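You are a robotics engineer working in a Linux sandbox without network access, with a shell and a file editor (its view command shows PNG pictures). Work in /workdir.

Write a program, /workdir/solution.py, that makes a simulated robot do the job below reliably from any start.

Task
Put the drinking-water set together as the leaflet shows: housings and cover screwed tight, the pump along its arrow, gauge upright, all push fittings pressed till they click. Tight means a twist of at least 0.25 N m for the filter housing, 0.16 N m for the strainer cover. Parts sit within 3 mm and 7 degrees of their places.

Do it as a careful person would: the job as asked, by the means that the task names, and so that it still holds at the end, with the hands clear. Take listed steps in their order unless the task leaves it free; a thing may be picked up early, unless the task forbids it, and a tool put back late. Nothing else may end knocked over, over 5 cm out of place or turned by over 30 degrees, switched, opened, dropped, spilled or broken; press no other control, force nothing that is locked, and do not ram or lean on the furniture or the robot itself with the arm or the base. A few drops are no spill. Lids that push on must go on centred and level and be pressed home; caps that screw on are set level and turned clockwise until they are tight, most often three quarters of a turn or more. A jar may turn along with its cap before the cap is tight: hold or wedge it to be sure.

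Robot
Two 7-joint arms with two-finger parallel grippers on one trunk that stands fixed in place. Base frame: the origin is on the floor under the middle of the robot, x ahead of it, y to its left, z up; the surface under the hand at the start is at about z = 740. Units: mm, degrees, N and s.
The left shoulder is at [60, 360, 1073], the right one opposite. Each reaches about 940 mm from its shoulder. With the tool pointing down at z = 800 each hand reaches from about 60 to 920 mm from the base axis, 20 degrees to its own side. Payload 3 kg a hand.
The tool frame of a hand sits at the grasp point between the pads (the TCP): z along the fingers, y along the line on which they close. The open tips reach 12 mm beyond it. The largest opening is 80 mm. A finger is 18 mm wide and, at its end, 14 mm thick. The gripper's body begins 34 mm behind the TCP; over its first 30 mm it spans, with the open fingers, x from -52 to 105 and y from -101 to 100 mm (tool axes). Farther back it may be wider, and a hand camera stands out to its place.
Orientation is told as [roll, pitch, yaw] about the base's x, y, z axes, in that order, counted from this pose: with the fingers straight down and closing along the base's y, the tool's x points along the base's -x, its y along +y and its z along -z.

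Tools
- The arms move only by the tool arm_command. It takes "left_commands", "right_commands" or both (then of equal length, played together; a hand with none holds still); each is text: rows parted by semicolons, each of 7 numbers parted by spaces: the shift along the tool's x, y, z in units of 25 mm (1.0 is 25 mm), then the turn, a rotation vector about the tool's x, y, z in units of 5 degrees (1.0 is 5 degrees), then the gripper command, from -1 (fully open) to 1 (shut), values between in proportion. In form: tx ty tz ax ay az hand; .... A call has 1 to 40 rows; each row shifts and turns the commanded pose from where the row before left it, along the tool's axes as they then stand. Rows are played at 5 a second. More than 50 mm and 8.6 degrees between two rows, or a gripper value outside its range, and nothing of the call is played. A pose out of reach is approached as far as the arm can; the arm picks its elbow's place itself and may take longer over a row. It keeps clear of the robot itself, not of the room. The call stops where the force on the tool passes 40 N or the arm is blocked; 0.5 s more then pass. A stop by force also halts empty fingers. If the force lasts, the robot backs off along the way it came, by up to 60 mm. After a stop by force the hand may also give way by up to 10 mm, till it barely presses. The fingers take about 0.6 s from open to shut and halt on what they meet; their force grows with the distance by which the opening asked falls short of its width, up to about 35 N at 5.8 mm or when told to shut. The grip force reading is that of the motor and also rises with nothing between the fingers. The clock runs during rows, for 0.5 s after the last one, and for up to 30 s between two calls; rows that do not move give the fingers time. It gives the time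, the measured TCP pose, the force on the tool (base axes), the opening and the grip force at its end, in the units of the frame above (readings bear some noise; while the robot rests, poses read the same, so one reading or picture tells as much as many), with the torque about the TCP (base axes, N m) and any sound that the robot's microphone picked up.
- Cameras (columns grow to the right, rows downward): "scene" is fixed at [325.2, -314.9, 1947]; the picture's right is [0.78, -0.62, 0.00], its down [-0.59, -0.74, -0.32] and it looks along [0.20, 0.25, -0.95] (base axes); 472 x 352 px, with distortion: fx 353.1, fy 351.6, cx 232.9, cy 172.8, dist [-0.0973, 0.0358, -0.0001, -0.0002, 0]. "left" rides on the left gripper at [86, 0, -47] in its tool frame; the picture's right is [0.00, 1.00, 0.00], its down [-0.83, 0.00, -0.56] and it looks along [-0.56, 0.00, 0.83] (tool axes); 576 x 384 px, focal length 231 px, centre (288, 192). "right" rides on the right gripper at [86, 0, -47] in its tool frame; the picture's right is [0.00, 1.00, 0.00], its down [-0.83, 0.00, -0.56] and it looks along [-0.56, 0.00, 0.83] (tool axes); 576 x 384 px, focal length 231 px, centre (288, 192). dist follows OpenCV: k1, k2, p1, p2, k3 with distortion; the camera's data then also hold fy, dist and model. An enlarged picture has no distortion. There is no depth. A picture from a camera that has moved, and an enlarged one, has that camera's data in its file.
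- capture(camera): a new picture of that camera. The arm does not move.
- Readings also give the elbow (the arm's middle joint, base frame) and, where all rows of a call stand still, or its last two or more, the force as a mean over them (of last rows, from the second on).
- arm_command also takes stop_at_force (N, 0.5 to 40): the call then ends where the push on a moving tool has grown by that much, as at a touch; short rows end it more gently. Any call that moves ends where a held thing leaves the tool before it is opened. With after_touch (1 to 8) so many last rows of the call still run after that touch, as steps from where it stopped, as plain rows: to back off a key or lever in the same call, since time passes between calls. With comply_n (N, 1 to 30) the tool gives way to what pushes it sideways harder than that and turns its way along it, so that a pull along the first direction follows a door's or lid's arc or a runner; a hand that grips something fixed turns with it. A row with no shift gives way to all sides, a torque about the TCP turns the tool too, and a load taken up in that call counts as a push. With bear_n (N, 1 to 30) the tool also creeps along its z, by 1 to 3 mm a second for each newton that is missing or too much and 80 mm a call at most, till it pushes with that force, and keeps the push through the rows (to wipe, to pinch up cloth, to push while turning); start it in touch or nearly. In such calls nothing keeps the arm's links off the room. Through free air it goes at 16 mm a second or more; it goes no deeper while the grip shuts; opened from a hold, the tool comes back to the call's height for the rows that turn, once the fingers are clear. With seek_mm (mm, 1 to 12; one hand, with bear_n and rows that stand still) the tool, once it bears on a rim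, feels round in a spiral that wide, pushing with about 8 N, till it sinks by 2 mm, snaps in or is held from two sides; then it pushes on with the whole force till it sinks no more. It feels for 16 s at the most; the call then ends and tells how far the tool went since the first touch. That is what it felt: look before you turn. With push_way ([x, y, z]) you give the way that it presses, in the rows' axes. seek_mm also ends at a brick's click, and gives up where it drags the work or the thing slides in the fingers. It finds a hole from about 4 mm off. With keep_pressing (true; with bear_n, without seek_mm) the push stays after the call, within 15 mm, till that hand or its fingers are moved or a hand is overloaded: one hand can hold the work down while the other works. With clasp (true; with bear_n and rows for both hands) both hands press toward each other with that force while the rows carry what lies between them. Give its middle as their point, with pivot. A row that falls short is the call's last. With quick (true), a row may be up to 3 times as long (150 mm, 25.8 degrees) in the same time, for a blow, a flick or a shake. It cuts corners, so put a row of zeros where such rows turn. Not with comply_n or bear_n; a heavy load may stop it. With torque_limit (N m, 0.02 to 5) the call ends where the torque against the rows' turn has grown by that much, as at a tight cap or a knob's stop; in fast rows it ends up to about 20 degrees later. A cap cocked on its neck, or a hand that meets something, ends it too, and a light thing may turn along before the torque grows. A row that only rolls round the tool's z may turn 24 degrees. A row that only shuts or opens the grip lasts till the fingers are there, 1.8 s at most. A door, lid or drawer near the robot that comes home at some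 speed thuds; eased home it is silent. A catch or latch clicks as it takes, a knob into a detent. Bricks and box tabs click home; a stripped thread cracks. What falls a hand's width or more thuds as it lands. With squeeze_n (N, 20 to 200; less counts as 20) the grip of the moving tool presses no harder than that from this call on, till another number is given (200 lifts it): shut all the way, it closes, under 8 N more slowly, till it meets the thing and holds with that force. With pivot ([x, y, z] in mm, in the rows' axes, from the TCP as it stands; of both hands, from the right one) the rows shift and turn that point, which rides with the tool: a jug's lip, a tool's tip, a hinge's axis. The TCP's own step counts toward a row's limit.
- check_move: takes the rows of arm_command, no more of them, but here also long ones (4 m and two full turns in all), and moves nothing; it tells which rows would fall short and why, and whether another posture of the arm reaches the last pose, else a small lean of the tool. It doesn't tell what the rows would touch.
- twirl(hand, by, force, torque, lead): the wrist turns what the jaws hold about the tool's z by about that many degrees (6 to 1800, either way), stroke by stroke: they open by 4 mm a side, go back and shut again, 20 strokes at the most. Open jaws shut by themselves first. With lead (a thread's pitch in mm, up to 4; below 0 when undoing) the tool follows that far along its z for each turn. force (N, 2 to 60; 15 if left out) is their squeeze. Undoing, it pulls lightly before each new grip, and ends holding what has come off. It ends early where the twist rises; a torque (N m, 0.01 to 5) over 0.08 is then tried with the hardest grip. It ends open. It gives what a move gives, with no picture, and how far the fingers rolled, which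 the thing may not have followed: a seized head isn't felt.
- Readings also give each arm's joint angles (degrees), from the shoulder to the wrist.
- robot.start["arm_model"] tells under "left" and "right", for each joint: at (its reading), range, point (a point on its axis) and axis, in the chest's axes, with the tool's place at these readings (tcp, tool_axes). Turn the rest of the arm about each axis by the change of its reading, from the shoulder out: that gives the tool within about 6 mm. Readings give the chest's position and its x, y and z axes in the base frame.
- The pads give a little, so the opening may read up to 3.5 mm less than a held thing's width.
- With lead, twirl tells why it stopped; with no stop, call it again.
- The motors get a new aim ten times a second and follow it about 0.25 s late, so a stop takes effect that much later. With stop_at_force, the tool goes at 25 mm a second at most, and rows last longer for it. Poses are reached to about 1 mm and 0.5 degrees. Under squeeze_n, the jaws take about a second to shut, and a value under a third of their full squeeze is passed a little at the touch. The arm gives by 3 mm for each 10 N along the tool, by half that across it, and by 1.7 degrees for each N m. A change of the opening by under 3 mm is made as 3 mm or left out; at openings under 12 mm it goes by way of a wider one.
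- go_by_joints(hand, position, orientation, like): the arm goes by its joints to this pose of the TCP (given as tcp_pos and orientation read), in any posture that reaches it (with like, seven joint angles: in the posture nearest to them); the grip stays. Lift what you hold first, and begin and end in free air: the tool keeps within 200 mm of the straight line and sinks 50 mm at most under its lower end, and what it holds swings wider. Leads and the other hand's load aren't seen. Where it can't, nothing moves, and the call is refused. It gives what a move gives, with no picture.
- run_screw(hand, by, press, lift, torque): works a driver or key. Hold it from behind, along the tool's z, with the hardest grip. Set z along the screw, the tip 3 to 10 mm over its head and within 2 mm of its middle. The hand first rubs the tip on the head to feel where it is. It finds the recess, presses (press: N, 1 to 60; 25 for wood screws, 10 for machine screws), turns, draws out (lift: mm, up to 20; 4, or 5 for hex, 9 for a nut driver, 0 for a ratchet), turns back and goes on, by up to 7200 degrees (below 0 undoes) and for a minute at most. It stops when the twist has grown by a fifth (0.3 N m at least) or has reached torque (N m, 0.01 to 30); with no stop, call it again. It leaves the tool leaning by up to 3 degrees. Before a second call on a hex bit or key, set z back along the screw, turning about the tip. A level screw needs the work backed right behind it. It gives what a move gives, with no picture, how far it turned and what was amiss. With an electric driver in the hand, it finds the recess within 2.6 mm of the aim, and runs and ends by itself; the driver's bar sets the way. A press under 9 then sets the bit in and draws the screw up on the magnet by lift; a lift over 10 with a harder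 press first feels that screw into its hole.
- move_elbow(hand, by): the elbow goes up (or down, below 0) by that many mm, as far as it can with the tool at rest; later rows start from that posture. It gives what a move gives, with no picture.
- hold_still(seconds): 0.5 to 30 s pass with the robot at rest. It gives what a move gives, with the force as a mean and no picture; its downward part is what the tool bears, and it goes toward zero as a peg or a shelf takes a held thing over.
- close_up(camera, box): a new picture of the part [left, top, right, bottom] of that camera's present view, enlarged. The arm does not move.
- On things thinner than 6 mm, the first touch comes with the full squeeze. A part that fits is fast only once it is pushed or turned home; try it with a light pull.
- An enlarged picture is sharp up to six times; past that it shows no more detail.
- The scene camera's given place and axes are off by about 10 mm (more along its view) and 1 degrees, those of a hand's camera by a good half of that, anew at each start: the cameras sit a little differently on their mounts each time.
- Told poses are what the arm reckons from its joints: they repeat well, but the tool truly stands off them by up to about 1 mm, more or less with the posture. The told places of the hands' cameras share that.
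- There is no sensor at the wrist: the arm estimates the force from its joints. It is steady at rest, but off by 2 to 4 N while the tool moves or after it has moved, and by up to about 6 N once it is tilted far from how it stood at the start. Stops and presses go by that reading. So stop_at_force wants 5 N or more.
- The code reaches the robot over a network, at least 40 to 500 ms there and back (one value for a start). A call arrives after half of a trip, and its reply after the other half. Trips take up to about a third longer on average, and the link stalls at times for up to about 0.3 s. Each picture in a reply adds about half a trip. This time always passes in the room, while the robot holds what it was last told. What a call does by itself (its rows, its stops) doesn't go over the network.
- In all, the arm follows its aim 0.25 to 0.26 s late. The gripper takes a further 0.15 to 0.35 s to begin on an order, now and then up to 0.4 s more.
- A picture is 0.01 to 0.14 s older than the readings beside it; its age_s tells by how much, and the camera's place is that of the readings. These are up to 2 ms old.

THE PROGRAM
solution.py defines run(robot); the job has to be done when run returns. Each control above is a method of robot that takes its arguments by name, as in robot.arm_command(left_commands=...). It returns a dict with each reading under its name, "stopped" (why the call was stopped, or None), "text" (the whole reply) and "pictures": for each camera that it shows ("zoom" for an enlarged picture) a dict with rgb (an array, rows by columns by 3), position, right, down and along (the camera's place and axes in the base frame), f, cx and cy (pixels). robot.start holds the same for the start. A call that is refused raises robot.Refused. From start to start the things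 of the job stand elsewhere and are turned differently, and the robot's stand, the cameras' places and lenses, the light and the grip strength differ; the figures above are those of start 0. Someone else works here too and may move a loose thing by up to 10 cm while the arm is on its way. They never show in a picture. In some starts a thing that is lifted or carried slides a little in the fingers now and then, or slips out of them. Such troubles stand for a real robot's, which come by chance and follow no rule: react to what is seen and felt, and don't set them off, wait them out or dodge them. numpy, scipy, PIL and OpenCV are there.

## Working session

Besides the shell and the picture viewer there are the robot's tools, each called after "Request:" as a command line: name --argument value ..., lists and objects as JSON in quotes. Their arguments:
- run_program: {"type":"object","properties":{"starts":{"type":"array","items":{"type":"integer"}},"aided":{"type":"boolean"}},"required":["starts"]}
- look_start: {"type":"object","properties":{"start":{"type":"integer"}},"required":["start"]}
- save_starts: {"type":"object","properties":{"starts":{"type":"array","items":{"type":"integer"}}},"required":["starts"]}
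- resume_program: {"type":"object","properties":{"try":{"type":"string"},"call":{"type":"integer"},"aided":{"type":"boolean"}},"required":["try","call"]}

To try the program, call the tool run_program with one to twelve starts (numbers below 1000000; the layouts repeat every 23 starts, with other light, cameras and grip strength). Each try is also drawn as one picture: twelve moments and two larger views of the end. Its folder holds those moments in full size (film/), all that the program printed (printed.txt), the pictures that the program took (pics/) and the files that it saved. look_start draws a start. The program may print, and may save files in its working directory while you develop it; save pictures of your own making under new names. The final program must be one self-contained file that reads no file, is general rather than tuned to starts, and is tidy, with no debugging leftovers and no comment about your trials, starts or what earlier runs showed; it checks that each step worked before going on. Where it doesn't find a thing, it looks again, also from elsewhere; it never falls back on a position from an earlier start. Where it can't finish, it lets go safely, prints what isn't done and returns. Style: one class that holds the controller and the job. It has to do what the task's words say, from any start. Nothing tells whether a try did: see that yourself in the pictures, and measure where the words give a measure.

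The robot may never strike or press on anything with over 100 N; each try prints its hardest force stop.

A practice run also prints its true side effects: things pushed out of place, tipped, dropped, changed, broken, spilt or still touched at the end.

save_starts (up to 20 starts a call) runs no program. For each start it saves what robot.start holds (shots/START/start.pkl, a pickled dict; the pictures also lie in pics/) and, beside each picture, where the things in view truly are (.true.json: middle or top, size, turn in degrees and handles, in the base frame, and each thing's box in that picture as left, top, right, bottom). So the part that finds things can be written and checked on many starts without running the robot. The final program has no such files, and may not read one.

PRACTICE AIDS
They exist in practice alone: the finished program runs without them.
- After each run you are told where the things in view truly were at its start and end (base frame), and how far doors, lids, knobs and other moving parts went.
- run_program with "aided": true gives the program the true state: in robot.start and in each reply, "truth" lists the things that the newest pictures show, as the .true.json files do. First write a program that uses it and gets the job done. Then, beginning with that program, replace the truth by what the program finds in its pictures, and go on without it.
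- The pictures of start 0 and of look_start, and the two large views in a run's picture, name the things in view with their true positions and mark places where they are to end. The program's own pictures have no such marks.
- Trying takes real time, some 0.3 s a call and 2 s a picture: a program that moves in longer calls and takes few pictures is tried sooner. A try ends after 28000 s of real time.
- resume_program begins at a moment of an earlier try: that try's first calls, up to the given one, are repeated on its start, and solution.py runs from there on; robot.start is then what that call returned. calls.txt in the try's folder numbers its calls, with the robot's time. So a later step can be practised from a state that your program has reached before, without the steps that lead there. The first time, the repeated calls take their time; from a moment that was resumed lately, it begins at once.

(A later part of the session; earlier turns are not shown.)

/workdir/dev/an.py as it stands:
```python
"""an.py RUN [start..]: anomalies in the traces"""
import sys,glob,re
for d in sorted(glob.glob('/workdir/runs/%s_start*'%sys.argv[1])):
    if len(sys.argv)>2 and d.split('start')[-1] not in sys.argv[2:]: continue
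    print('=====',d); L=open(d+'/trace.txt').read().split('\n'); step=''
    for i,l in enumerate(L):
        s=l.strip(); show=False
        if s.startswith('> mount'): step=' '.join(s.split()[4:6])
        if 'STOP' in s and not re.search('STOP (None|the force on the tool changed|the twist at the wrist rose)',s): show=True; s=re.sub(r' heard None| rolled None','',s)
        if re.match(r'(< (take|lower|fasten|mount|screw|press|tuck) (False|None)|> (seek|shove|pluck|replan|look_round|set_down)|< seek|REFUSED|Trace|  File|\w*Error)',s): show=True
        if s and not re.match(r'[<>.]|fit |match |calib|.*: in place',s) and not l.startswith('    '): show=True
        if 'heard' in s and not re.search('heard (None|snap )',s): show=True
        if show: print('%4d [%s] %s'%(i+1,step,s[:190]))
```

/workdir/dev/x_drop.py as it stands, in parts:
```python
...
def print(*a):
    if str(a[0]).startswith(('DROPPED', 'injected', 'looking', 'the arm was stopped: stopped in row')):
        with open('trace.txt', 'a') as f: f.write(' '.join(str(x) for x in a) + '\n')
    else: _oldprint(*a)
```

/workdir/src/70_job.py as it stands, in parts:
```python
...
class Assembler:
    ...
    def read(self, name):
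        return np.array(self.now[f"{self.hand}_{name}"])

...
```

Request:
run_program --starts '[167,183,169,171,172,174,175,176,177,178]'

```text
start 167: the program ran to its end; ended at 1611 s after 791 calls; force stops 0; side effects: none; picture: runs/080_start167/film.png
truly, at the start (base frame, mm): seal ring middle [586.0, 433.0, 750.0], turned -105.0 degrees; white cartridge middle [947.0, 375.0, 775.0], turned -104.0 degrees; seal ring middle [673.0, 409.0, 750.0], turned -105.0 degrees; black cartridge middle [550.0, 22.0, 775.0], turned -155.0 degrees; seal ring middle [760.0, 386.0, 750.0], turned -105.0 degrees; orange cartridge middle [606.0, 311.0, 775.0], turned 165.0 degrees; strainer mesh middle [758.0, 237.0, 757.0], turned 131.0 degrees; filter housing middle [875.0, 75.0, 768.0], turned -86.0 degrees; filter housing middle [804.0, -265.0, 768.0], turned 75.0 degrees; filter housing middle [835.0, 302.0, 768.0], turned 5.0 degrees; strainer cover middle [425.0, 178.0, 760.0], turned -83.0 degrees; water pump middle [456.0, -301.0, 765.0], turned 152.0 degrees; link pipe middle [496.0, -388.0, 748.0], turned -7.0 degrees; blue hose tail middle [724.0, -392.0, 749.0], turned -69.0 degrees; green hose tail middle [508.0, -52.0, 749.0], turned -29.0 degrees; pressure gauge middle [939.0, -320.0, 760.0], turned -176.0 degrees
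truly, at the end (base frame, mm): seal ring middle [761.0, -88.0, 766.0], turned 69.0 degrees; white cartridge middle [763.0, 88.0, 819.0], turned -61.0 degrees; seal ring middle [761.0, 87.0, 766.0], turned 148.0 degrees; black cartridge middle [762.0, 1.0, 819.0], turned 111.0 degrees; seal ring middle [761.0, 0.0, 766.0], turned 118.0 degrees; orange cartridge middle [762.0, -88.0, 819.0], turned 15.0 degrees; strainer mesh middle [674.0, 138.0, 795.0], turned 131.0 degrees; filter housing middle [762.0, 88.0, 821.0], turned 47.0 degrees; filter housing middle [762.0, 0.0, 822.0], turned -102.0 degrees; filter housing middle [762.0, -88.0, 821.0], turned -158.0 degrees; strainer cover middle [675.0, 137.0, 792.0], turned 91.0 degrees; water pump middle [675.0, 0.0, 789.0], turned -90.0 degrees; link pipe middle [675.0, 55.0, 820.0], turned 90.0 degrees; blue hose tail middle [762.0, 152.0, 794.0], turned 0.0 degrees; link pipe middle [675.0, -56.0, 820.0], turned 90.0 degrees; green hose tail middle [762.0, -152.0, 794.0], turned -177.0 degrees
the set is together
cpu 104 calls 791

start 183: the program ran to its end; ended at 1620 s after 900 calls; force stops 1, the hardest at 40 N; side effects: none; picture: runs/080_start183/film.png
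truly, at the start (base frame, mm): seal ring middle [569.0, 282.0, 750.0], turned -99.0 degrees; white cartridge middle [591.0, 69.0, 775.0], turned -102.0 degrees; seal ring middle [658.0, 268.0, 750.0], turned -99.0 degrees; black cartridge middle [657.0, 352.0, 775.0], turned 21.0 degrees; seal ring middle [747.0, 254.0, 750.0], turned -99.0 degrees; orange cartridge middle [535.0, -104.0, 775.0], turned -86.0 degrees; strainer mesh middle [581.0, -25.0, 757.0], turned 2.0 degrees; filter housing middle [773.0, -496.0, 768.0], turned -104.0 degrees; filter housing middle [953.0, -495.0, 768.0], turned 12.0 degrees; filter housing middle [920.0, 216.0, 768.0], turned -176.0 degrees; strainer cover middle [875.0, -72.0, 760.0], turned 7.0 degrees; water pump middle [833.0, -392.0, 765.0], turned 37.0 degrees; link pipe middle [854.0, -225.0, 748.0], turned -64.0 degrees; blue hose tail middle [416.0, -404.0, 749.0], turned 67.0 degrees; link pipe middle [617.0, -313.0, 748.0], turned -78.0 degrees; green hose tail middle [491.0, -454.0, 749.0], turned -144.0 degrees
truly, at the end (base frame, mm): seal ring middle [763.0, -238.0, 766.0], turned -147.0 degrees; white cartridge middle [763.0, -63.0, 819.0], turned 125.0 degrees; seal ring middle [762.0, -63.0, 766.0], turned 71.0 degrees; black cartridge middle [762.0, -150.0, 819.0], turned -154.0 degrees; seal ring middle [763.0, -151.0, 766.0], turned -117.0 degrees; orange cartridge middle [761.0, -238.0, 819.0], turned -118.0 degrees; strainer mesh middle [675.0, -13.0, 795.0], turned 2.0 degrees; filter housing middle [762.0, -150.0, 821.0], turned -124.0 degrees; filter housing middle [762.0, -62.0, 821.0], turned -122.0 degrees; filter housing middle [762.0, -238.0, 821.0], turned -92.0 degrees; strainer cover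 middle [675.0, -13.0, 792.0], turned 130.0 degrees; water pump middle [675.0, -150.0, 789.0], turned -90.0 degrees; link pipe middle [675.0, -95.0, 820.0], turned 90.0 degrees; blue hose tail middle [762.0, 2.0, 794.0], turned -7.0 degrees; link pipe middle [675.0, -206.0, 820.0], turned 90.0 degrees; green hose tail middle [762.0, -302.0, 794.0], turned -173.0 degrees
the set is together
cpu 110 calls 900

start 169: the program ran to its end; ended at 1756 s after 875 calls; force stops 0; side effects: none; picture: runs/080_start169/film.png
truly, at the start (base frame, mm): seal ring middle [681.0, 264.0, 750.0], turned -81.0 degrees; white cartridge middle [758.0, 123.0, 775.0], turned -131.0 degrees; seal ring middle [770.0, 278.0, 750.0], turned -81.0 degrees; black cartridge middle [606.0, -14.0, 775.0], turned 31.0 degrees; seal ring middle [859.0, 293.0, 750.0], turned -81.0 degrees; orange cartridge middle [445.0, 220.0, 775.0], turned 97.0 degrees; strainer mesh middle [591.0, -180.0, 757.0], turned -69.0 degrees; filter housing middle [867.0, -398.0, 768.0], turned -73.0 degrees; filter housing middle [662.0, -693.0, 768.0], turned 139.0 degrees; filter housing middle [595.0, 105.0, 768.0], turned 103.0 degrees; strainer cover middle [879.0, -90.0, 760.0], turned 112.0 degrees; water pump middle [436.0, -285.0, 765.0], turned 63.0 degrees; link pipe middle [500.0, -80.0, 748.0], turned 155.0 degrees; blue hose tail middle [488.0, -516.0, 749.0], turned 125.0 degrees; link pipe middle [909.0, -588.0, 748.0], turned -86.0 degrees; green hose tail middle [550.0, -253.0, 749.0], turned 98.0 degrees
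truly, at the end (base frame, mm): seal ring middle [761.0, -237.0, 766.0], turned 146.0 degrees; white cartridge middle [763.0, -62.0, 819.0], turned 158.0 degrees; seal ring middle [762.0, -150.0, 766.0], turned -117.0 degrees; black cartridge middle [762.0, -150.0, 819.0], turned 39.0 degrees; seal ring middle [763.0, -62.0, 766.0], turned -121.0 degrees; orange cartridge middle [762.0, -238.0, 819.0], turned 42.0 degrees; strainer mesh middle [675.0, -14.0, 795.0], turned 16.0 degrees; filter housing middle [762.0, -150.0, 821.0], turned -122.0 degrees; filter housing middle [762.0, -238.0, 821.0], turned -99.0 degrees; filter housing middle [762.0, -62.0, 821.0], turned -136.0 degrees; strainer cover middle [675.0, -13.0, 792.0], turned 47.0 degrees; water pump middle [675.0, -150.0, 789.0], turned -90.0 degrees; link pipe middle [675.0, -95.0, 820.0], turned 90.0 degrees; blue hose tail middle [762.0, 2.0, 794.0], turned 1.0 degrees; link pipe middle [675.0, -206.0, 820.0], turned 90.0 degrees; green hose tail middle [762.0, -302.0, 794.0], turned -166.0 degrees
the set is together
cpu 108 calls 875

start 171: the program ran to its end; ended at 1603 s after 907 calls; force stops 0; side effects: none; picture: runs/080_start171/film.png
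truly, at the start (base frame, mm): seal ring middle [573.0, 207.0, 750.0], turned -107.0 degrees; white cartridge middle [482.0, -79.0, 775.0], turned -10.0 degrees; seal ring middle [659.0, 180.0, 750.0], turned -107.0 degrees; black cartridge middle [556.0, -43.0, 775.0], turned -139.0 degrees; seal ring middle [745.0, 154.0, 750.0], turned -107.0 degrees; orange cartridge middle [647.0, 89.0, 775.0], turned -115.0 degrees; strainer mesh middle [913.0, 142.0, 757.0], turned 141.0 degrees; filter housing middle [819.0, -389.0, 768.0], turned -138.0 degrees; filter housing middle [724.0, -609.0, 768.0], turned 143.0 degrees; filter housing middle [518.0, 351.0, 768.0], turned -117.0 degrees; strainer cover middle [833.0, 224.0, 760.0], turned 101.0 degrees; water pump middle [939.0, -471.0, 765.0], turned -169.0 degrees; link pipe middle [687.0, -383.0, 748.0], turned -12.0 degrees; blue hose tail middle [547.0, -158.0, 749.0], turned 171.0 degrees; link pipe middle [434.0, -523.0, 748.0], turned 143.0 degrees; green hose tail middle [401.0, -193.0, 749.0], turned -27.0 degrees
truly, at the end (base frame, mm): seal ring middle [712.0, -237.0, 766.0], turned 161.0 degrees; white cartridge middle [713.0, -62.0, 819.0], turned -94.0 degrees; seal ring middle [711.0, -150.0, 766.0], turned -120.0 degrees; black cartridge middle [713.0, -150.0, 819.0], turned 80.0 degrees; seal ring middle [712.0, -62.0, 766.0], turned -70.0 degrees; orange cartridge middle [712.0, -238.0, 819.0], turned -150.0 degrees; strainer mesh middle [626.0, -13.0, 795.0], turned 95.0 degrees; filter housing middle [712.0, -238.0, 821.0], turned -82.0 degrees; filter housing middle [712.0, -150.0, 821.0], turned -61.0 degrees; filter housing middle [712.0, -62.0, 821.0], turned 88.0 degrees; strainer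 cover middle [625.0, -13.0, 792.0], turned 83.0 degrees; water pump middle [625.0, -150.0, 789.0], turned -90.0 degrees; link pipe middle [625.0, -206.0, 820.0], turned 90.0 degrees; blue hose tail middle [712.0, 2.0, 794.0], turned -15.0 degrees; link pipe middle [625.0, -95.0, 820.0], turned 90.0 degrees; green hose tail middle [712.0, -302.0, 794.0], turned -155.0 degrees
the set is together
cpu 131 calls 907

start 172: the program ran to its end; ended at 1638 s after 829 calls; force stops 0; side effects: none; picture: runs/080_start172/film.png
truly, at the start (base frame, mm): seal ring middle [503.0, 308.0, 750.0], turned -93.0 degrees; white cartridge middle [697.0, 140.0, 775.0], turned 90.0 degrees; seal ring middle [593.0, 303.0, 750.0], turned -93.0 degrees; black cartridge middle [587.0, 405.0, 775.0], turned -91.0 degrees; seal ring middle [683.0, 299.0, 750.0], turned -93.0 degrees; orange cartridge middle [862.0, 271.0, 775.0], turned -64.0 degrees; strainer mesh middle [793.0, 268.0, 757.0], turned 143.0 degrees; filter housing middle [819.0, -527.0, 768.0], turned 133.0 degrees; filter housing middle [874.0, -377.0, 768.0], turned 56.0 degrees; filter housing middle [569.0, 206.0, 768.0], turned 149.0 degrees; strainer cover middle [546.0, -17.0, 760.0], turned -98.0 degrees; water pump middle [443.0, -103.0, 765.0], turned -28.0 degrees; link pipe middle [473.0, -550.0, 748.0], turned -99.0 degrees; blue hose tail middle [697.0, -347.0, 749.0], turned -87.0 degrees; link pipe middle [471.0, -227.0, 748.0], turned -25.0 degrees; green hose tail middle [720.0, -427.0, 749.0], turned 168.0 degrees
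truly, at the end (base frame, mm): seal ring middle [712.0, -12.0, 766.0], turned -132.0 degrees; white cartridge middle [712.0, -12.0, 819.0], turned 28.0 degrees; seal ring middle [713.0, -100.0, 766.0], turned 104.0 degrees; black cartridge middle [713.0, -100.0, 819.0], turned 111.0 degrees; seal ring middle [713.0, -188.0, 766.0], turned 56.0 degrees; orange cartridge middle [713.0, -188.0, 819.0], turned -2.0 degrees; strainer mesh middle [625.0, 38.0, 795.0], turned 116.0 degrees; filter housing middle [712.0, -188.0, 821.0], turned -87.0 degrees; filter housing middle [712.0, -100.0, 821.0], turned -61.0 degrees; filter housing middle [712.0, -12.0, 821.0], turned -68.0 degrees; strainer cover middle [625.0, 37.0, 792.0], turned 89.0 degrees; water pump middle [625.0, -100.0, 789.0], turned -90.0 degrees; link pipe middle [625.0, -156.0, 820.0], turned 90.0 degrees; blue hose tail middle [712.0, 52.0, 794.0], turned 30.0 degrees; link pipe middle [625.0, -45.0, 820.0], turned 90.0 degrees; green hose tail middle [712.0, -252.0, 794.0], turned -165.0 degrees
the set is together
cpu 103 calls 829

start 174: the program ran to its end; ended at 1739 s after 860 calls; force stops 1, the hardest at 40 N; side effects: none; picture: runs/080_start174/film.png
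truly, at the start (base frame, mm): seal ring middle [550.0, 354.0, 750.0], turned -63.0 degrees; white cartridge middle [471.0, 88.0, 775.0], turned 98.0 degrees; seal ring middle [630.0, 394.0, 750.0], turned -63.0 degrees; black cartridge middle [824.0, 182.0, 775.0], turned -93.0 degrees; seal ring middle [711.0, 435.0, 750.0], turned -63.0 degrees; orange cartridge middle [493.0, 25.0, 775.0], turned 75.0 degrees; strainer mesh middle [534.0, 138.0, 757.0], turned -95.0 degrees; filter housing middle [766.0, -485.0, 768.0], turned -91.0 degrees; filter housing middle [826.0, -334.0, 768.0], turned -95.0 degrees; filter housing middle [670.0, 251.0, 768.0], turned 101.0 degrees; strainer cover middle [397.0, 81.0, 760.0], turned 141.0 degrees; water pump middle [811.0, -70.0, 765.0], turned -130.0 degrees; link pipe middle [425.0, -491.0, 748.0], turned -4.0 degrees; blue hose tail middle [424.0, -32.0, 749.0], turned -130.0 degrees; link pipe middle [707.0, -296.0, 748.0], turned 9.0 degrees; green hose tail middle [397.0, -342.0, 749.0], turned -13.0 degrees
truly, at the end (base frame, mm): seal ring middle [712.0, 37.0, 766.0], turned -150.0 degrees; white cartridge middle [712.0, 38.0, 819.0], turned 58.0 degrees; seal ring middle [713.0, -50.0, 766.0], turned 105.0 degrees; black cartridge middle [713.0, -50.0, 819.0], turned -86.0 degrees; seal ring middle [713.0, -137.0, 766.0], turned 62.0 degrees; orange cartridge middle [713.0, -138.0, 819.0], turned -63.0 degrees; strainer mesh middle [625.0, 86.0, 795.0], turned -88.0 degrees; filter housing middle [712.0, -50.0, 821.0], turned -76.0 degrees; filter housing middle [712.0, -138.0, 821.0], turned -72.0 degrees; filter housing middle [712.0, 38.0, 821.0], turned 73.0 degrees; strainer cover middle [625.0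, 87.0, 792.0], turned 90.0 degrees; water pump middle [625.0, -50.0, 789.0], turned -90.0 degrees; link pipe middle [625.0, 5.0, 820.0], turned 90.0 degrees; blue hose tail middle [712.0, 102.0, 794.0], turned -10.0 degrees; link pipe middle [625.0, -106.0, 820.0], turned 90.0 degrees; green hose tail middle [712.0, -202.0, 794.0], turned -165.0 degrees
the set is together
cpu 105 calls 860

start 175: the program ran to its end; ended at 1902 s after 855 calls; force stops 0; side effects: none; picture: runs/080_start175/film.png
truly, at the start (base frame, mm): seal ring middle [501.0, 312.0, 750.0], turned -71.0 degrees; white cartridge middle [872.0, 299.0, 775.0], turned 76.0 degrees; seal ring middle [586.0, 342.0, 750.0], turned -71.0 degrees; black cartridge middle [824.0, 54.0, 775.0], turned -50.0 degrees; seal ring middle [671.0, 372.0, 750.0], turned -71.0 degrees; orange cartridge middle [564.0, 202.0, 775.0], turned -70.0 degrees; strainer mesh middle [683.0, 191.0, 757.0], turned -42.0 degrees; filter housing middle [834.0, -464.0, 768.0], turned -54.0 degrees; filter housing middle [698.0, -405.0, 768.0], turned 92.0 degrees; filter housing middle [845.0, 423.0, 768.0], turned -109.0 degrees; strainer cover middle [496.0, -3.0, 760.0], turned -150.0 degrees; water pump middle [955.0, -329.0, 765.0], turned -95.0 degrees; link pipe middle [455.0, -96.0, 748.0], turned 170.0 degrees; blue hose tail middle [660.0, -272.0, 749.0], turned 75.0 degrees; link pipe middle [760.0, -285.0, 748.0], turned -33.0 degrees; green hose tail middle [471.0, -486.0, 749.0], turned 79.0 degrees
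truly, at the end (base frame, mm): seal ring middle [711.0, -49.0, 766.0], turned -161.0 degrees; white cartridge middle [713.0, 38.0, 819.0], turned 111.0 degrees; seal ring middle [713.0, -139.0, 766.0], turned 60.0 degrees; black cartridge middle [713.0, -50.0, 819.0], turned -31.0 degrees; seal ring middle [712.0, 37.0, 766.0], turned -158.0 degrees; orange cartridge middle [712.0, -138.0, 819.0], turned 134.0 degrees; strainer mesh middle [625.0, 87.0, 795.0], turned -49.0 degrees; filter housing middle [712.0, 38.0, 821.0], turned -137.0 degrees; filter housing middle [712.0, -50.0, 821.0], turned -60.0 degrees; filter housing middle [712.0, -138.0, 821.0], turned -117.0 degrees; strainer cover middle [625.0, 87.0, 792.0], turned 168.0 degrees; water pump middle [625.0, -50.0, 789.0], turned -90.0 degrees; link pipe middle [625.0, 5.0, 820.0], turned 90.0 degrees; blue hose tail middle [712.0, 102.0, 794.0], turned -135.0 degrees; link pipe middle [625.0, -106.0, 820.0], turned 90.0 degrees; green hose tail middle [712.0, -202.0, 794.0], turned -166.0 degrees
looking for the filter housing
the arm was stopped: stopped in row 4 (left hand): the held thing left the tool; the commanded pose is now the measured one
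looking for the strainer cover
the set is together
cpu 105 calls 855

start 176: the program ran to its end; ended at 1980 s after 955 calls; force stops 0; side effects: none; picture: runs/080_start176/film.png
truly, at the start (base frame, mm): seal ring middle [597.0, 455.0, 750.0], turned -77.0 degrees; white cartridge middle [846.0, 254.0, 775.0], turned 23.0 degrees; seal ring middle [685.0, 475.0, 750.0], turned -77.0 degrees; black cartridge middle [473.0, 545.0, 775.0], turned -147.0 degrees; seal ring middle [773.0, 494.0, 750.0], turned -77.0 degrees; orange cartridge middle [639.0, 369.0, 775.0], turned -151.0 degrees; strainer mesh middle [848.0, 435.0, 757.0], turned -8.0 degrees; filter housing middle [517.0, -71.0, 768.0], turned -156.0 degrees; filter housing middle [837.0, -5.0, 768.0], turned -95.0 degrees; filter housing middle [881.0, 363.0, 768.0], turned -135.0 degrees; strainer cover middle [714.0, 314.0, 760.0], turned -26.0 degrees; water pump middle [665.0, -455.0, 765.0], turned -130.0 degrees; link pipe middle [814.0, -380.0, 748.0], turned -107.0 degrees; blue hose tail middle [819.0, -119.0, 749.0], turned -25.0 degrees; link pipe middle [728.0, -166.0, 749.0], turned 170.0 degrees; green hose tail middle [424.0, -111.0, 749.0], turned 74.0 degrees
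truly, at the end (base frame, mm): seal ring middle [762.0, 51.0, 766.0], turned -139.0 degrees; white cartridge middle [763.0, 138.0, 819.0], turned 46.0 degrees; seal ring middle [762.0, -37.0, 766.0], turned 67.0 degrees; black cartridge middle [763.0, 50.0, 819.0], turned 73.0 degrees; seal ring middle [762.0, 138.0, 766.0], turned -153.0 degrees; orange cartridge middle [763.0, -38.0, 819.0], turned 45.0 degrees; filter housing middle [762.0, 50.0, 821.0], turned -137.0 degrees; filter housing middle [762.0, 138.0, 821.0], turned 100.0 degrees; filter housing middle [762.0, -38.0, 821.0], turned -103.0 degrees; strainer cover middle [675.0, 187.0, 792.0], turned 90.0 degrees; water pump middle [675.0, 50.0, 789.0], turned -90.0 degrees; link pipe middle [675.0, 105.0, 820.0], turned 90.0 degrees; blue hose tail middle [762.0, 202.0, 794.0], turned -5.0 degrees; link pipe middle [675.0, -6.0, 820.0], turned 90.0 degrees; green hose tail middle [762.0, -102.0, 794.0], turned 165.0 degrees; pressure gauge middle [675.0, -90.0, 790.0], turned -90.0 degrees
the arm was stopped: stopped in row 1 (right hand): the held thing left the tool; the commanded pose is now the measured one
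looking for the pump
the link pipe sits badly in the fingers
the set is together
cpu 155 calls 955

start 177: the program ran to its end; ended at 1721 s after 886 calls; force stops 1, the hardest at 40 N; side effects: none; picture: runs/080_start177/film.png
truly, at the start (base frame, mm): seal ring middle [565.0, 355.0, 750.0], turned -90.0 degrees; white cartridge middle [541.0, 425.0, 775.0], turned -101.0 degrees; seal ring middle [655.0, 355.0, 750.0], turned -90.0 degrees; black cartridge middle [443.0, -27.0, 775.0], turned 78.0 degrees; seal ring middle [745.0, 355.0, 750.0], turned -90.0 degrees; orange cartridge middle [618.0, 190.0, 775.0], turned 137.0 degrees; strainer mesh middle [824.0, 418.0, 757.0], turned -65.0 degrees; filter housing middle [798.0, -320.0, 768.0], turned -67.0 degrees; filter housing middle [924.0, -421.0, 768.0], turned 76.0 degrees; filter housing middle [815.0, 272.0, 768.0], turned -19.0 degrees; strainer cover middle [489.0, 170.0, 760.0], turned -82.0 degrees; water pump middle [407.0, -158.0, 765.0], turned -90.0 degrees; link pipe middle [409.0, -374.0, 748.0], turned 103.0 degrees; blue hose tail middle [536.0, -2.0, 749.0], turned -170.0 degrees; link pipe middle [686.0, -395.0, 748.0], turned -18.0 degrees; green hose tail middle [508.0, -292.0, 749.0], turned 25.0 degrees
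truly, at the end (base frame, mm): seal ring middle [713.0, -50.0, 766.0], turned 114.0 degrees; white cartridge middle [712.0, 37.0, 819.0], turned -147.0 degrees; seal ring middle [713.0, -138.0, 766.0], turned 63.0 degrees; black cartridge middle [713.0, -50.0, 819.0], turned -19.0 degrees; seal ring middle [712.0, 38.0, 766.0], turned -155.0 degrees; orange cartridge middle [713.0, -138.0, 819.0], turned -25.0 degrees; strainer mesh middle [625.0, 87.0, 795.0], turned -100.0 degrees; filter housing middle [712.0, -50.0, 822.0], turned -65.0 degrees; filter housing middle [712.0, -138.0, 821.0], turned -93.0 degrees; filter housing middle [712.0, 38.0, 821.0], turned 74.0 degrees; strainer cover middle [625.0, 87.0, 792.0], turned 92.0 degrees; water pump middle [625.0, -50.0, 789.0], turned -90.0 degrees; link pipe middle [625.0, 5.0, 820.0], turned 90.0 degrees; blue hose tail middle [712.0, 102.0, 794.0], turned 26.0 degrees; link pipe middle [625.0, -106.0, 820.0], turned 90.0 degrees; green hose tail middle [712.0, -202.0, 794.0], turned 150.0 degrees
the set is together
cpu 139 calls 886

start 178: the program ran to its end; ended at 1518 s after 758 calls; force stops 0; side effects: none; picture: runs/080_start178/film.png
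truly, at the start (base frame, mm): seal ring middle [557.0, 268.0, 750.0], turned -95.0 degrees; white cartridge middle [462.0, 19.0, 775.0], turned -175.0 degrees; seal ring middle [646.0, 260.0, 750.0], turned -95.0 degrees; black cartridge middle [469.0, 232.0, 775.0], turned 10.0 degrees; seal ring middle [736.0, 252.0, 750.0], turned -95.0 degrees; orange cartridge middle [532.0, -146.0, 775.0], turned -179.0 degrees; strainer mesh middle [403.0, 42.0, 757.0], turned -111.0 degrees; filter housing middle [958.0, -408.0, 768.0], turned -21.0 degrees; filter housing middle [800.0, -633.0, 768.0], turned -39.0 degrees; filter housing middle [590.0, 147.0, 768.0], turned -168.0 degrees; strainer cover middle [736.0, 369.0, 760.0], turned -149.0 degrees; water pump middle [760.0, -426.0, 765.0], turned 169.0 degrees; link pipe middle [685.0, -562.0, 748.0], turned 139.0 degrees; green hose tail middle [455.0, -148.0, 749.0], turned -59.0 degrees; pressure gauge middle [673.0, -375.0, 760.0], turned 5.0 degrees; seal rest middle [646.0, 260.0, 744.0], turned -95.0 degrees
truly, at the end (base frame, mm): seal ring middle [713.0, -239.0, 766.0], turned 157.0 degrees; white cartridge middle [713.0, -62.0, 819.0], turned 95.0 degrees; seal ring middle [712.0, -149.0, 766.0], turned 64.0 degrees; black cartridge middle [712.0, -150.0, 819.0], turned -134.0 degrees; seal ring middle [712.0, -63.0, 766.0], turned -168.0 degrees; orange cartridge middle [712.0, -237.0, 819.0], turned 169.0 degrees; strainer mesh middle [625.0, -13.0, 795.0], turned -103.0 degrees; filter housing middle [712.0, -238.0, 821.0], turned -93.0 degrees; filter housing middle [712.0, -150.0, 821.0], turned -63.0 degrees; filter housing middle [712.0, -62.0, 822.0], turned 92.0 degrees; strainer cover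 middle [625.0, -13.0, 792.0], turned 78.0 degrees; water pump middle [625.0, -150.0, 789.0], turned -90.0 degrees; link pipe middle [625.0, -95.0, 820.0], turned 90.0 degrees; blue hose tail middle [712.0, 2.0, 794.0], turned -1.0 degrees; link pipe middle [625.0, -206.0, 820.0], turned 90.0 degrees; green hose tail middle [712.0, -302.0, 794.0], turned -163.0 degrees
the set is together
cpu 106 calls 758
```

```bash
cd /workdir; cp -r src dev/src_080; python3 dev/an.py 080 | cut -c1-220 | head -120
```

```text
===== /workdir/runs/080_start167
  56 [] REFUSED go_by_joints it found no way there; nothing moved
  69 [] > replan_held t=119 c=48 grip off [0.3 0.6 3.2] [ 5.  -0.1 -6. ]
 297 [8 filter] REFUSED go_by_joints it found no way there; nothing moved
 359 [10 strainer] REFUSED go_by_joints it found no way there; nothing moved
 565 [16 gauge] < take False [ 939.1 -319.2  740.8] ax[  0.  -0. 100.] yaw-88 w 58.5
 572 [16 gauge] REFUSED go_by_joints it found no way there; nothing moved
 597 [16 gauge] the set is together
 598 [16 gauge] cpu 104 calls 791
===== /workdir/runs/080_start169
  56 [] REFUSED go_by_joints it found no way there; nothing moved
 633 [16 gauge] the set is together
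 634 [16 gauge] cpu 108 calls 875
===== /workdir/runs/080_start171
 218 [7 filter] < take False [ 765.9 -390.   768.8] ax[100.   3.  -0.] yaw-142 w 77.9
 229 [7 filter] < take False [ 681.4 -576.4  768.9] ax[ 80. -60.  -0.] yaw145 w 77.9
 495 [11 pump] > replan_held t=1196 c=629 grip off [ 0.7 -0.4  1. ] [ 5.   4.9 -4.2]
 717 [16 gauge] the set is together
 718 [16 gauge] cpu 131 calls 907
===== /workdir/runs/080_start172
 190 [5 orange] REFUSED go_by_joints it found no way there; nothing moved
 418 [10 strainer] < take False [493.  160.4 760.1] ax[87. 50.  0.] yaw120 w 61.7
 532 [13 link] REFUSED go_by_joints it found no way there; nothing moved
 628 [16 gauge] < take False [ 653.8 -619.9  740.9] ax[  0.  -0. 100.] yaw-119 w 57.6
 659 [16 gauge] the set is together
 660 [16 gauge] cpu 103 calls 829
===== /workdir/runs/080_start174
 128 [2 seal] . arm_command {} c=151 t=279.0 tcp [713.2 -49.3 781. ] F [-0.6 -0.8  1. ] w 53.8 STOP the force on the tool passed its limit at 40 N (
 279 [7 filter] < take False [ 530.1 -108.4  768.6] ax[-50.  87.   0.] yaw120 w 77.8
 642 [16 gauge] the set is together
 643 [16 gauge] cpu 105 calls 860
===== /workdir/runs/080_start175
 293 [8 filter] > seek t=788 c=354 filter housing
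 294 [8 filter] looking for the filter housing
 295 [8 filter] > look_round t=788 c=354 [555.5 163.8 740. ]
 297 [8 filter] < seek False [500.8 192.9 768.7] ax[-76.  65.   1.] yaw140
 298 [8 filter] < take False [500.8 192.9 768.7] ax[-76.  65.   1.] yaw140 w 78.1
 376 [10 strainer] . arm_command {} c=478 t=1097.7 tcp [506.9   2.2 874.7] F [-2.8 -0.3  0.6] w 0.0 STOP the held thing left the tool; the commanded pose
 377 [10 strainer] the arm was stopped: stopped in row 4 (left hand): the held thing left the tool; the commanded pose is now the measured one
 378 [10 strainer] > seek t=1099 c=479 strainer cover
 379 [10 strainer] looking for the strainer cover
 380 [10 strainer] > look_round t=1099 c=479 [472.9 -17.8 740. ]
 382 [10 strainer] < seek False [494.2 -37.6 760. ] ax[85. 52.  0.] yaw31
 624 [16 gauge] the set is together
 625 [16 gauge] cpu 105 calls 855
===== /workdir/runs/080_start176
  15 [] > look_round t=56 c=32 [829.9 -98.6 749. ]
  56 [] < take False [832.1 -57.  769.7] ax[  7. 100.   0.] yaw86 w 79.9
  69 [] REFUSED go_by_joints it found no way there; nothing moved
  82 [] > replan_held t=181 c=60 grip off [-5.9 -0.5  3.6] [ 3.8 -0.2 -6.4]
 238 [6 filter] < take False [488.2 351.3 767.7] ax[ 54. -84.  -0.] yaw121 w 77.9
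 360 [8 filter] < take False [542.1 -49.7 769. ] ax[-50.  87.   0.] yaw121 w 79.9
 486 [11 pump] . arm_command {} c=634 t=1416.4 tcp [ 664.  -455.6  812.7] F [-1.5 -0.2  0.1] w 0.0 STOP the held thing left the tool; the commanded pose
 487 [11 pump] the arm was stopped: stopped in row 1 (right hand): the held thing left the tool; the commanded pose is now the measured one
 488 [11 pump] > seek t=1418 c=635 pump
 489 [11 pump] looking for the pump
 490 [11 pump] > look_round t=1418 c=635 [ 663.1 -454.4  740. ]
 492 [11 pump] < seek False [ 665.8 -453.5  740.3] ax[  0.   1. 100.] yaw-40
 512 [11 pump] > replan_held t=1454 c=657 grip off [-1.6  0.3  6.1] [-1.1 -3.2  2.1]
 560 [12 link] < lower False off [0.4 0.6 7.1] F [-3.5 -0.6  0.8]
 572 [12 link] . arm_command {'bear_n': 8, 'seek_mm': 4, 'push_way': [0.726574670970976, 0.022780508989249115, 0.686709761044365]} c=713 t=1556.1 tcp [664.5 106.2 829.1] F [-4.4 -0.5  0.6] w 69.4 STOP it s
 598 [13 link] > replan_held t=1609 c=748 grip off [0.2 0.3 2.5] [ 0.8 14.3 -0.2]
 599 [13 link] the link pipe sits badly in the fingers
 609 [13 link] > set_down t=1613 c=750
 624 [13 link] > replan_held t=1661 c=783 grip off [-2.7  0.2 -2.9] [ -0.4 -13.2  -0.9]
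 680 [14 blue] < lower False off [0.8 0.6 7.5] F [2.9 0.  2.6]
 763 [16 gauge] the set is together
 764 [16 gauge] cpu 155 calls 955
===== /workdir/runs/080_start177
 103 [2 seal] . arm_command {} c=119 t=212.5 tcp [714.  -50.1 781.8] F [-0.1  0.   0.6] w 54.0 STOP the force on the tool passed its limit at 40 N (
 386 [10 strainer] REFUSED go_by_joints it found no way there; nothing moved
 649 [16 gauge] the set is together
 650 [16 gauge] cpu 139 calls 886
===== /workdir/runs/080_start178
 263 [8 filter] REFUSED go_by_joints it found no way there; nothing moved
 323 [10 strainer] < take False [712.2 354.7 760.8] ax[85. 52. -0.] yaw-133 w 61.9
 504 [15 green] < take False [ 474.9 -135.9  749.1] ax[-86. -51.   0.] yaw-149 w 39.5
 562 [16 gauge] the set is together
 563 [16 gauge] cpu 106 calls 758
===== /workdir/runs/080_start183
 227 [6 filter] REFUSED go_by_joints it found no way there; nothing moved
 308 [8 filter] < take False [866.8 212.7 768.3] ax[100.   7.  -0.] yaw-178 w 66.0
 443 [10 strainer] . twirl {'by': 60.0, 'force': 15, 'torque': 0.35, 'lead': 3.0} c=571 t=1094.5 tcp [675.8 -12.7 814.3] F [-0.6  0.4  2.1] w 39.3 rolled 0.0 STOP the force on the tool passed its limit at 40 N
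 529 [13 link] REFUSED go_by_joints it found no way there; nothing moved
 585 [14 blue] < lower False off [0.5 0.6 6.6] F [ 1.1 -3.5 -1.9]
 665 [16 gauge] the set is together
 666 [16 gauge] cpu 110 calls 900
```

View /workdir/runs/080_start183/film.png

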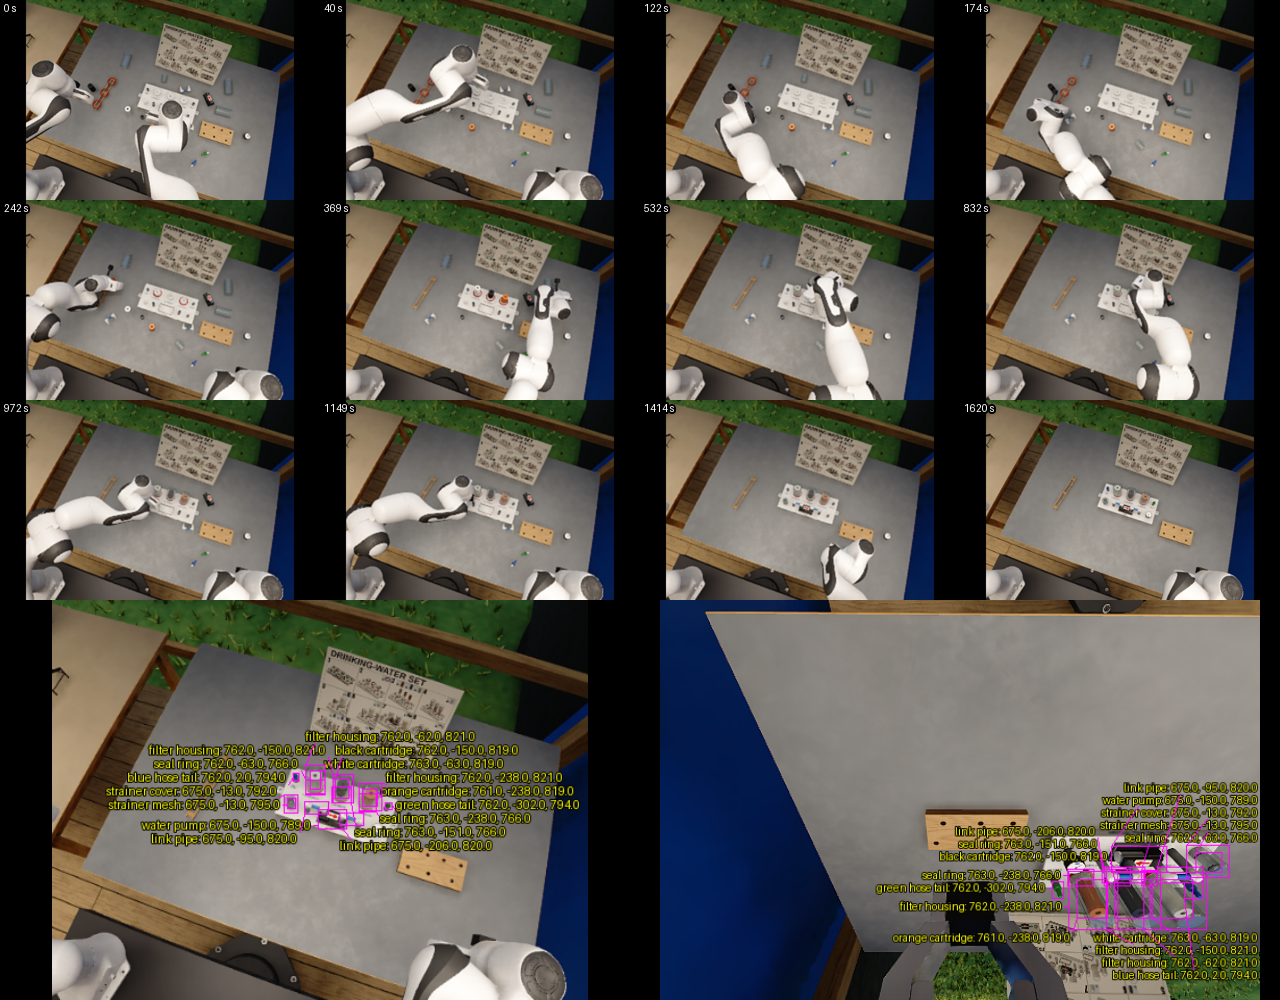

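```bash
cd /workdir; f=$(find runs/080_start174 -name trace.txt); sed -n 116,134p $f | cut -c1-330; echo; f=$(find runs/080_start177 -name trace.txt); sed -n 93,108p $f | cut -c1-330; echo;  f=$(find runs/080_start183 -name trace.txt); sed -n 436,452p $f | cut -c1-330; grep -n -B3 -A2 "^151" runs/080_start174/calls.txt | cut -c1-260
```

```text
    fit pic26  score 0.74 n177 [-8.8 -0.2 -0.1 -0.  -0.9  0.1]
    fit pic26  score 0.74 n176 [ 7.2 -0.2  0.2  0.  -1.   0.1]
    fit pic26 plate score 0.56 n200 [-0.6  1.  -0.4  0.  -0.   0. ]
        . arm_command {'stop_at_force': 7} c=135 t=254.3 tcp [711.7 -50.  801.3] F [-0.1 -2.1  2.4] w 56.2 heard None rolled None STOP the force on the tool changed by as much as was 
      < lower True off [ 0.3 -0.2  1.6] F [-0.1 -2.1  2.4]
    < slip_on off [-0.9 -0.  -3.5] w 56.6
  < bring True
    > tuck t=262 c=140 
      fit pic27  score 0.28 n158 [-1.2  1.7 -0.7  0.1 -0.3  0. ]
      hanging 0.71 high at 12
      . arm_command {'stop_at_force': 9} c=149 t=274.3 tcp [710.4 -50.9 800.3] F [0.  0.7 0.5] w 46.7 heard None rolled None STOP the force on the tool changed by as much as was 
      . arm_command {'bear_n': 16} c=150 t=277.6 tcp [713.1 -49.4 780.9] F [-1.   2.7 15.4] w 46.9 heard None rolled None STOP None
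      . arm_command {} c=151 t=279.0 tcp [713.2 -49.3 781. ] F [-0.6 -0.8  1. ] w 53.8 heard None rolled None STOP the force on the tool passed its limit at 40 N (
      fit pic28  score 0.63 n150 [ 1.2 -1.3  0.4 -0.   0.1 -0. ]
      hanging 0.47 high at -64
    < tuck True
  < fasten True [-0.5  1.1 -0.4]
< mount True
seal ring: in place

    fit pic23  score 0.63 n179 [ 9.8 -0.1 -0.6  0.2  0.4  0.9]
    fit pic23 plate score 0.59 n250 [ 0.2 -0.3  1.1  0.   0.   0. ]
      < lower True off [ 0.6 -0.4 -3.2] F [ 1.1 -0.4  1.9]
    < slip_on off [ 0.3 -0.  -3.1] w 56.0
  < bring True
    > tuck t=197 c=109 
      fit pic24  score 0.23 n159 [-1.   1.4  0.6 -0.   0.1  0. ]
      hanging 0.71 high at 13
      . arm_command {'stop_at_force': 9} c=117 t=207.4 tcp [711.6 -51.  801.1] F [-1.  -0.7  2.1] w 46.8 heard None rolled None STOP the force on the tool changed by as much as was 
      . arm_command {'bear_n': 16} c=118 t=210.8 tcp [714.1 -50.1 781.7] F [ 0.6  3.3 14.5] w 47.2 heard None rolled None STOP None
      . arm_command {} c=119 t=212.5 tcp [714.  -50.1 781.8] F [-0.1  0.   0.6] w 54.0 heard None rolled None STOP the force on the tool passed its limit at 40 N (
      fit pic25  score 0.69 n147 [ 0.6  0.4 -1.2 -0.2 -0.1  0. ]
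      hanging 0.45 high at -21
    < tuck True
  < fasten True [ 0.2 -0.3  1.1]
< mount True

      . twirl {'by': 60.0, 'force': 15, 'torque': 0.35, 'lead': 3.0} c=536 t=1016.4 tcp [675.3 -13.  817.3] F [ 0.7 -1.5  0.2] w 60.5 heard None rolled 60.0 STOP None
      . twirl {'by': 60.0, 'force': 15, 'torque': 0.35, 'lead': 3.0} c=542 t=1029.2 tcp [675.3 -14.7 816.1] F [ 1.  -1.  -0.6] w 60.2 heard None rolled 60.0 STOP None
      . twirl {'by': 60.0, 'force': 15, 'torque': 0.35, 'lead': 3.0} c=547 t=1041.2 tcp [675.1 -13.8 815.9] F [-0.1 -1.2 -0.1] w 60.5 heard None rolled 60.0 STOP None
      . twirl {'by': 60.0, 'force': 15, 'torque': 0.35, 'lead': 3.0} c=553 t=1054.0 tcp [674.9 -13.4 816.1] F [ 0.8 -0.7  1.3] w 60.5 heard None rolled 60.0 STOP None
      . twirl {'by': 60.0, 'force': 15, 'torque': 0.35, 'lead': 3.0} c=557 t=1065.3 tcp [675.2 -13.6 815.4] F [ 1.1  1.1 -0.5] w 60.1 heard None rolled 60.0 STOP None
      . twirl {'by': 60.0, 'force': 15, 'torque': 0.35, 'lead': 3.0} c=563 t=1077.9 tcp [674.8 -13.3 814.7] F [1.2 0.8 0.5] w 60.8 heard None rolled 60.0 STOP None
      . twirl {'by': 60.0, 'force': 15, 'torque': 0.35, 'lead': 3.0} c=566 t=1088.2 tcp [675.  -13.6 813.9] F [ 1.8 -0.1 -0.3] w 61.0 heard None rolled 60.0 STOP None
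      . twirl {'by': 60.0, 'force': 15, 'torque': 0.35, 'lead': 3.0} c=571 t=1094.5 tcp [675.8 -12.7 814.3] F [-0.6  0.4  2.1] w 39.3 heard None rolled 0.0 STOP the force on the tool passed its limit at 40 N (
      fit pic56 plate score 0.66 n520 [ 0.2  0.1  0.  -0.   0.   0. ]
      . twirl {'by': 40.0, 'force': 15, 'torque': 0.35, 'lead': 3.0} c=580 t=1112.7 tcp [674.9 -12.7 813.9] F [ 0.3 -0.1 -0.1] w 60.3 heard None rolled 40.0 STOP None
      . twirl {'by': 40.0, 'force': 15, 'torque': 0.35, 'lead': 3.0} c=586 t=1124.6 tcp [674.7 -12.  812.7] F [-0.4 -0.9 -0.2] w 60.8 heard None rolled 40.0 STOP None
      . twirl {'by': 40.0, 'force': 15, 'torque': 0.35, 'lead': 3.0} c=592 t=1136.6 tcp [674.9 -12.6 813.3] F [1.6 0.1 0.1] w 60.3 heard None rolled 40.0 STOP None
      . twirl {'by': 40.0, 'force': 15, 'torque': 0.35, 'lead': 3.0} c=598 t=1148.6 tcp [674.9 -13.3 812.4] F [ 0.7 -0.9 -0.4] w 60.6 heard None rolled 40.0 STOP None
      . twirl {'by': 40.0, 'force': 15, 'torque': 0.35, 'lead': 3.0} c=604 t=1160.7 tcp [674.6 -11.8 811.8] F [-0.6 -1.9 -0.2] w 60.9 heard None rolled 40.0 STOP None
      . twirl {'by': 40.0, 'force': 15, 'torque': 0.35, 'lead': 3.0} c=610 t=1172.8 tcp [675.1 -13.1 812.4] F [-1.  -0.7  1.2] w 60.2 heard None rolled 40.0 STOP None
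      . twirl {'by': 40.0, 'force': 15, 'torque': 0.35, 'lead': 3.0} c=616 t=1184.9 tcp [675.  -12.7 811.7] F [-1.1 -0.2  1. ] w 60.5 heard None rolled 40.0 STOP None
      . twirl {'by': 40.0, 'force': 15, 'torque': 0.35, 'lead': 3.0} c=622 t=1197.5 tcp [674.9 -12.2 811.7] F [-0.1  0.2  0.4] w 60.1 heard None rolled 40.0 STOP None
148-148 272.3 s arm_command
149-149 274.3 s arm_command
150-150 277.6 s arm_command
151:151 279.0 s arm_command
152-152 281.0 s arm_command
153-153 281.3 s close_up
```

```bash
cd /workdir; cat src/*.py > /tmp/final.py; for n in 100 110 120 130 140 150; do echo -n "$n: "; awk -v n=$n 'length>n' /tmp/final.py | wc -l; done; python3 -m black --version; python3 -m yapf --version; python3 -m pyflakes --version; python3 -m autopep8 --version; python3 --version; wc /tmp/final.py
cat > /tmp/unused.py <<'E'
import ast,re,collections
s=open('/tmp/final.py').read(); t=ast.parse(s)
names=collections.Counter(re.findall(r'[A-Za-z_]\w*',s))
for n in ast.walk(t):
    if isinstance(n,ast.FunctionDef):
        if names[n.name]<2: print('unused def',n.name)
        st={x.id for x in ast.walk(n) if isinstance(x,ast.Name) and isinstance(x.ctx,ast.Store)}|{a.arg for a in n.args.args}
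        ld={x.id for x in ast.walk(n) if isinstance(x,ast.Name) and isinstance(x.ctx,ast.Load)}
        if st-ld-{'_','self'}: print('unused in',n.name,st-ld)
        if not ast.get_docstring(n) and n.end_lineno-n.lineno>3: print('   nodoc',n.name,n.end_lineno-n.lineno)
        if n.end_lineno-n.lineno>30: print('   long',n.name,n.end_lineno-n.lineno)
for n in t.body:
    if isinstance(n,ast.Assign):
        for x in ast.walk(n.targets[0]):
            if isinstance(x,ast.Name) and names[x.id]<2: print('unused',x.id)
kw={k.arg for n in ast.walk(t) if isinstance(n,ast.Call) and getattr(n.func,'id','') in('Record','altered') for k in n.keywords}
at={n.attr for n in ast.walk(t) if isinstance(n,ast.Attribute) and isinstance(n.ctx,ast.Load)}
print('fields never read',kw-at)
E
python3 /tmp/unused.py
```

```text
100: 330
110: 213
120: 139
130: 66
140: 33
150: 9
Python 3.13.15
  2023  13802 113334 /tmp/final.py
   nodoc pose 4
   nodoc along_circle 4
   nodoc pump_shape 6
   nodoc link_shape 6
   nodoc gauge_shape 4
   long fit_edges 45
   long paint 33
   long search 39
   nodoc layer 8
unused def __init__
   nodoc __init__ 5
   long survey 35
   nodoc leg_for 5
   nodoc shove 12
   nodoc replan_held 7
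   long bring 33
   nodoc run 12
fields never read {None, 'keep', 'count'}
python3.13: No module named black
python3.13: No module named yapf
python3.13: No module named pyflakes
python3.13: No module named autopep8
```

```bash
cd /workdir; grep -n "doubt\b\|\.count\|\.values\|\.keep" src/*.py | cut -c1-160; grep -n "count\|doubt\|\.values" dev/trace.py | cut -c1-200; cat dev/trace.py | wc -l
```

```text
src/30_fit.py:89:    result = Record(values=values, doubt=np.diag(spread ** 2), score=0.0, count=0)
src/30_fit.py:125:        result = Record(values=values, doubt=np.linalg.inv(matrix) * np.outer(spread, spread), score=score, count=len(rates))
src/30_fit.py:135:    result.frame = about @ nudge(result.values) @ local
src/40_find.py:68:    return Record(plate=plate @ nudge(fit.values[:6]), mount=nudge(fit.values[6:]), score=fit.score, values=fit.values, doubt=fit.doubt)
src/40_find.py:282:    """The pose that colours and edges speak for most, and whether it is beyond doubt; None if nothing fits.
src/50_arm.py:13:    return np.min([norm(spots - shoulder[:2]) for shoulder in SHOULDERS.values()], 0)
src/50_arm.py:40:    shoulders = np.array([carry(inverse(tools), shoulder) for shoulder in SHOULDERS.values()])
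src/60_room.py:283:    bearings = [heading(middle - shoulder) for shoulder in SHOULDERS.values()]
52:        _p('fit pic%d' % _PIC[0], 'plate' if model is PLATE else '', 'score %.2f n%d' % (r.score, r.count), r.values)
97:    r = _oldcal(v, p); _p('calibrate', len(v), r and (r.score, r.values, np.sqrt(np.diag(r.doubt)))); return r
120
```

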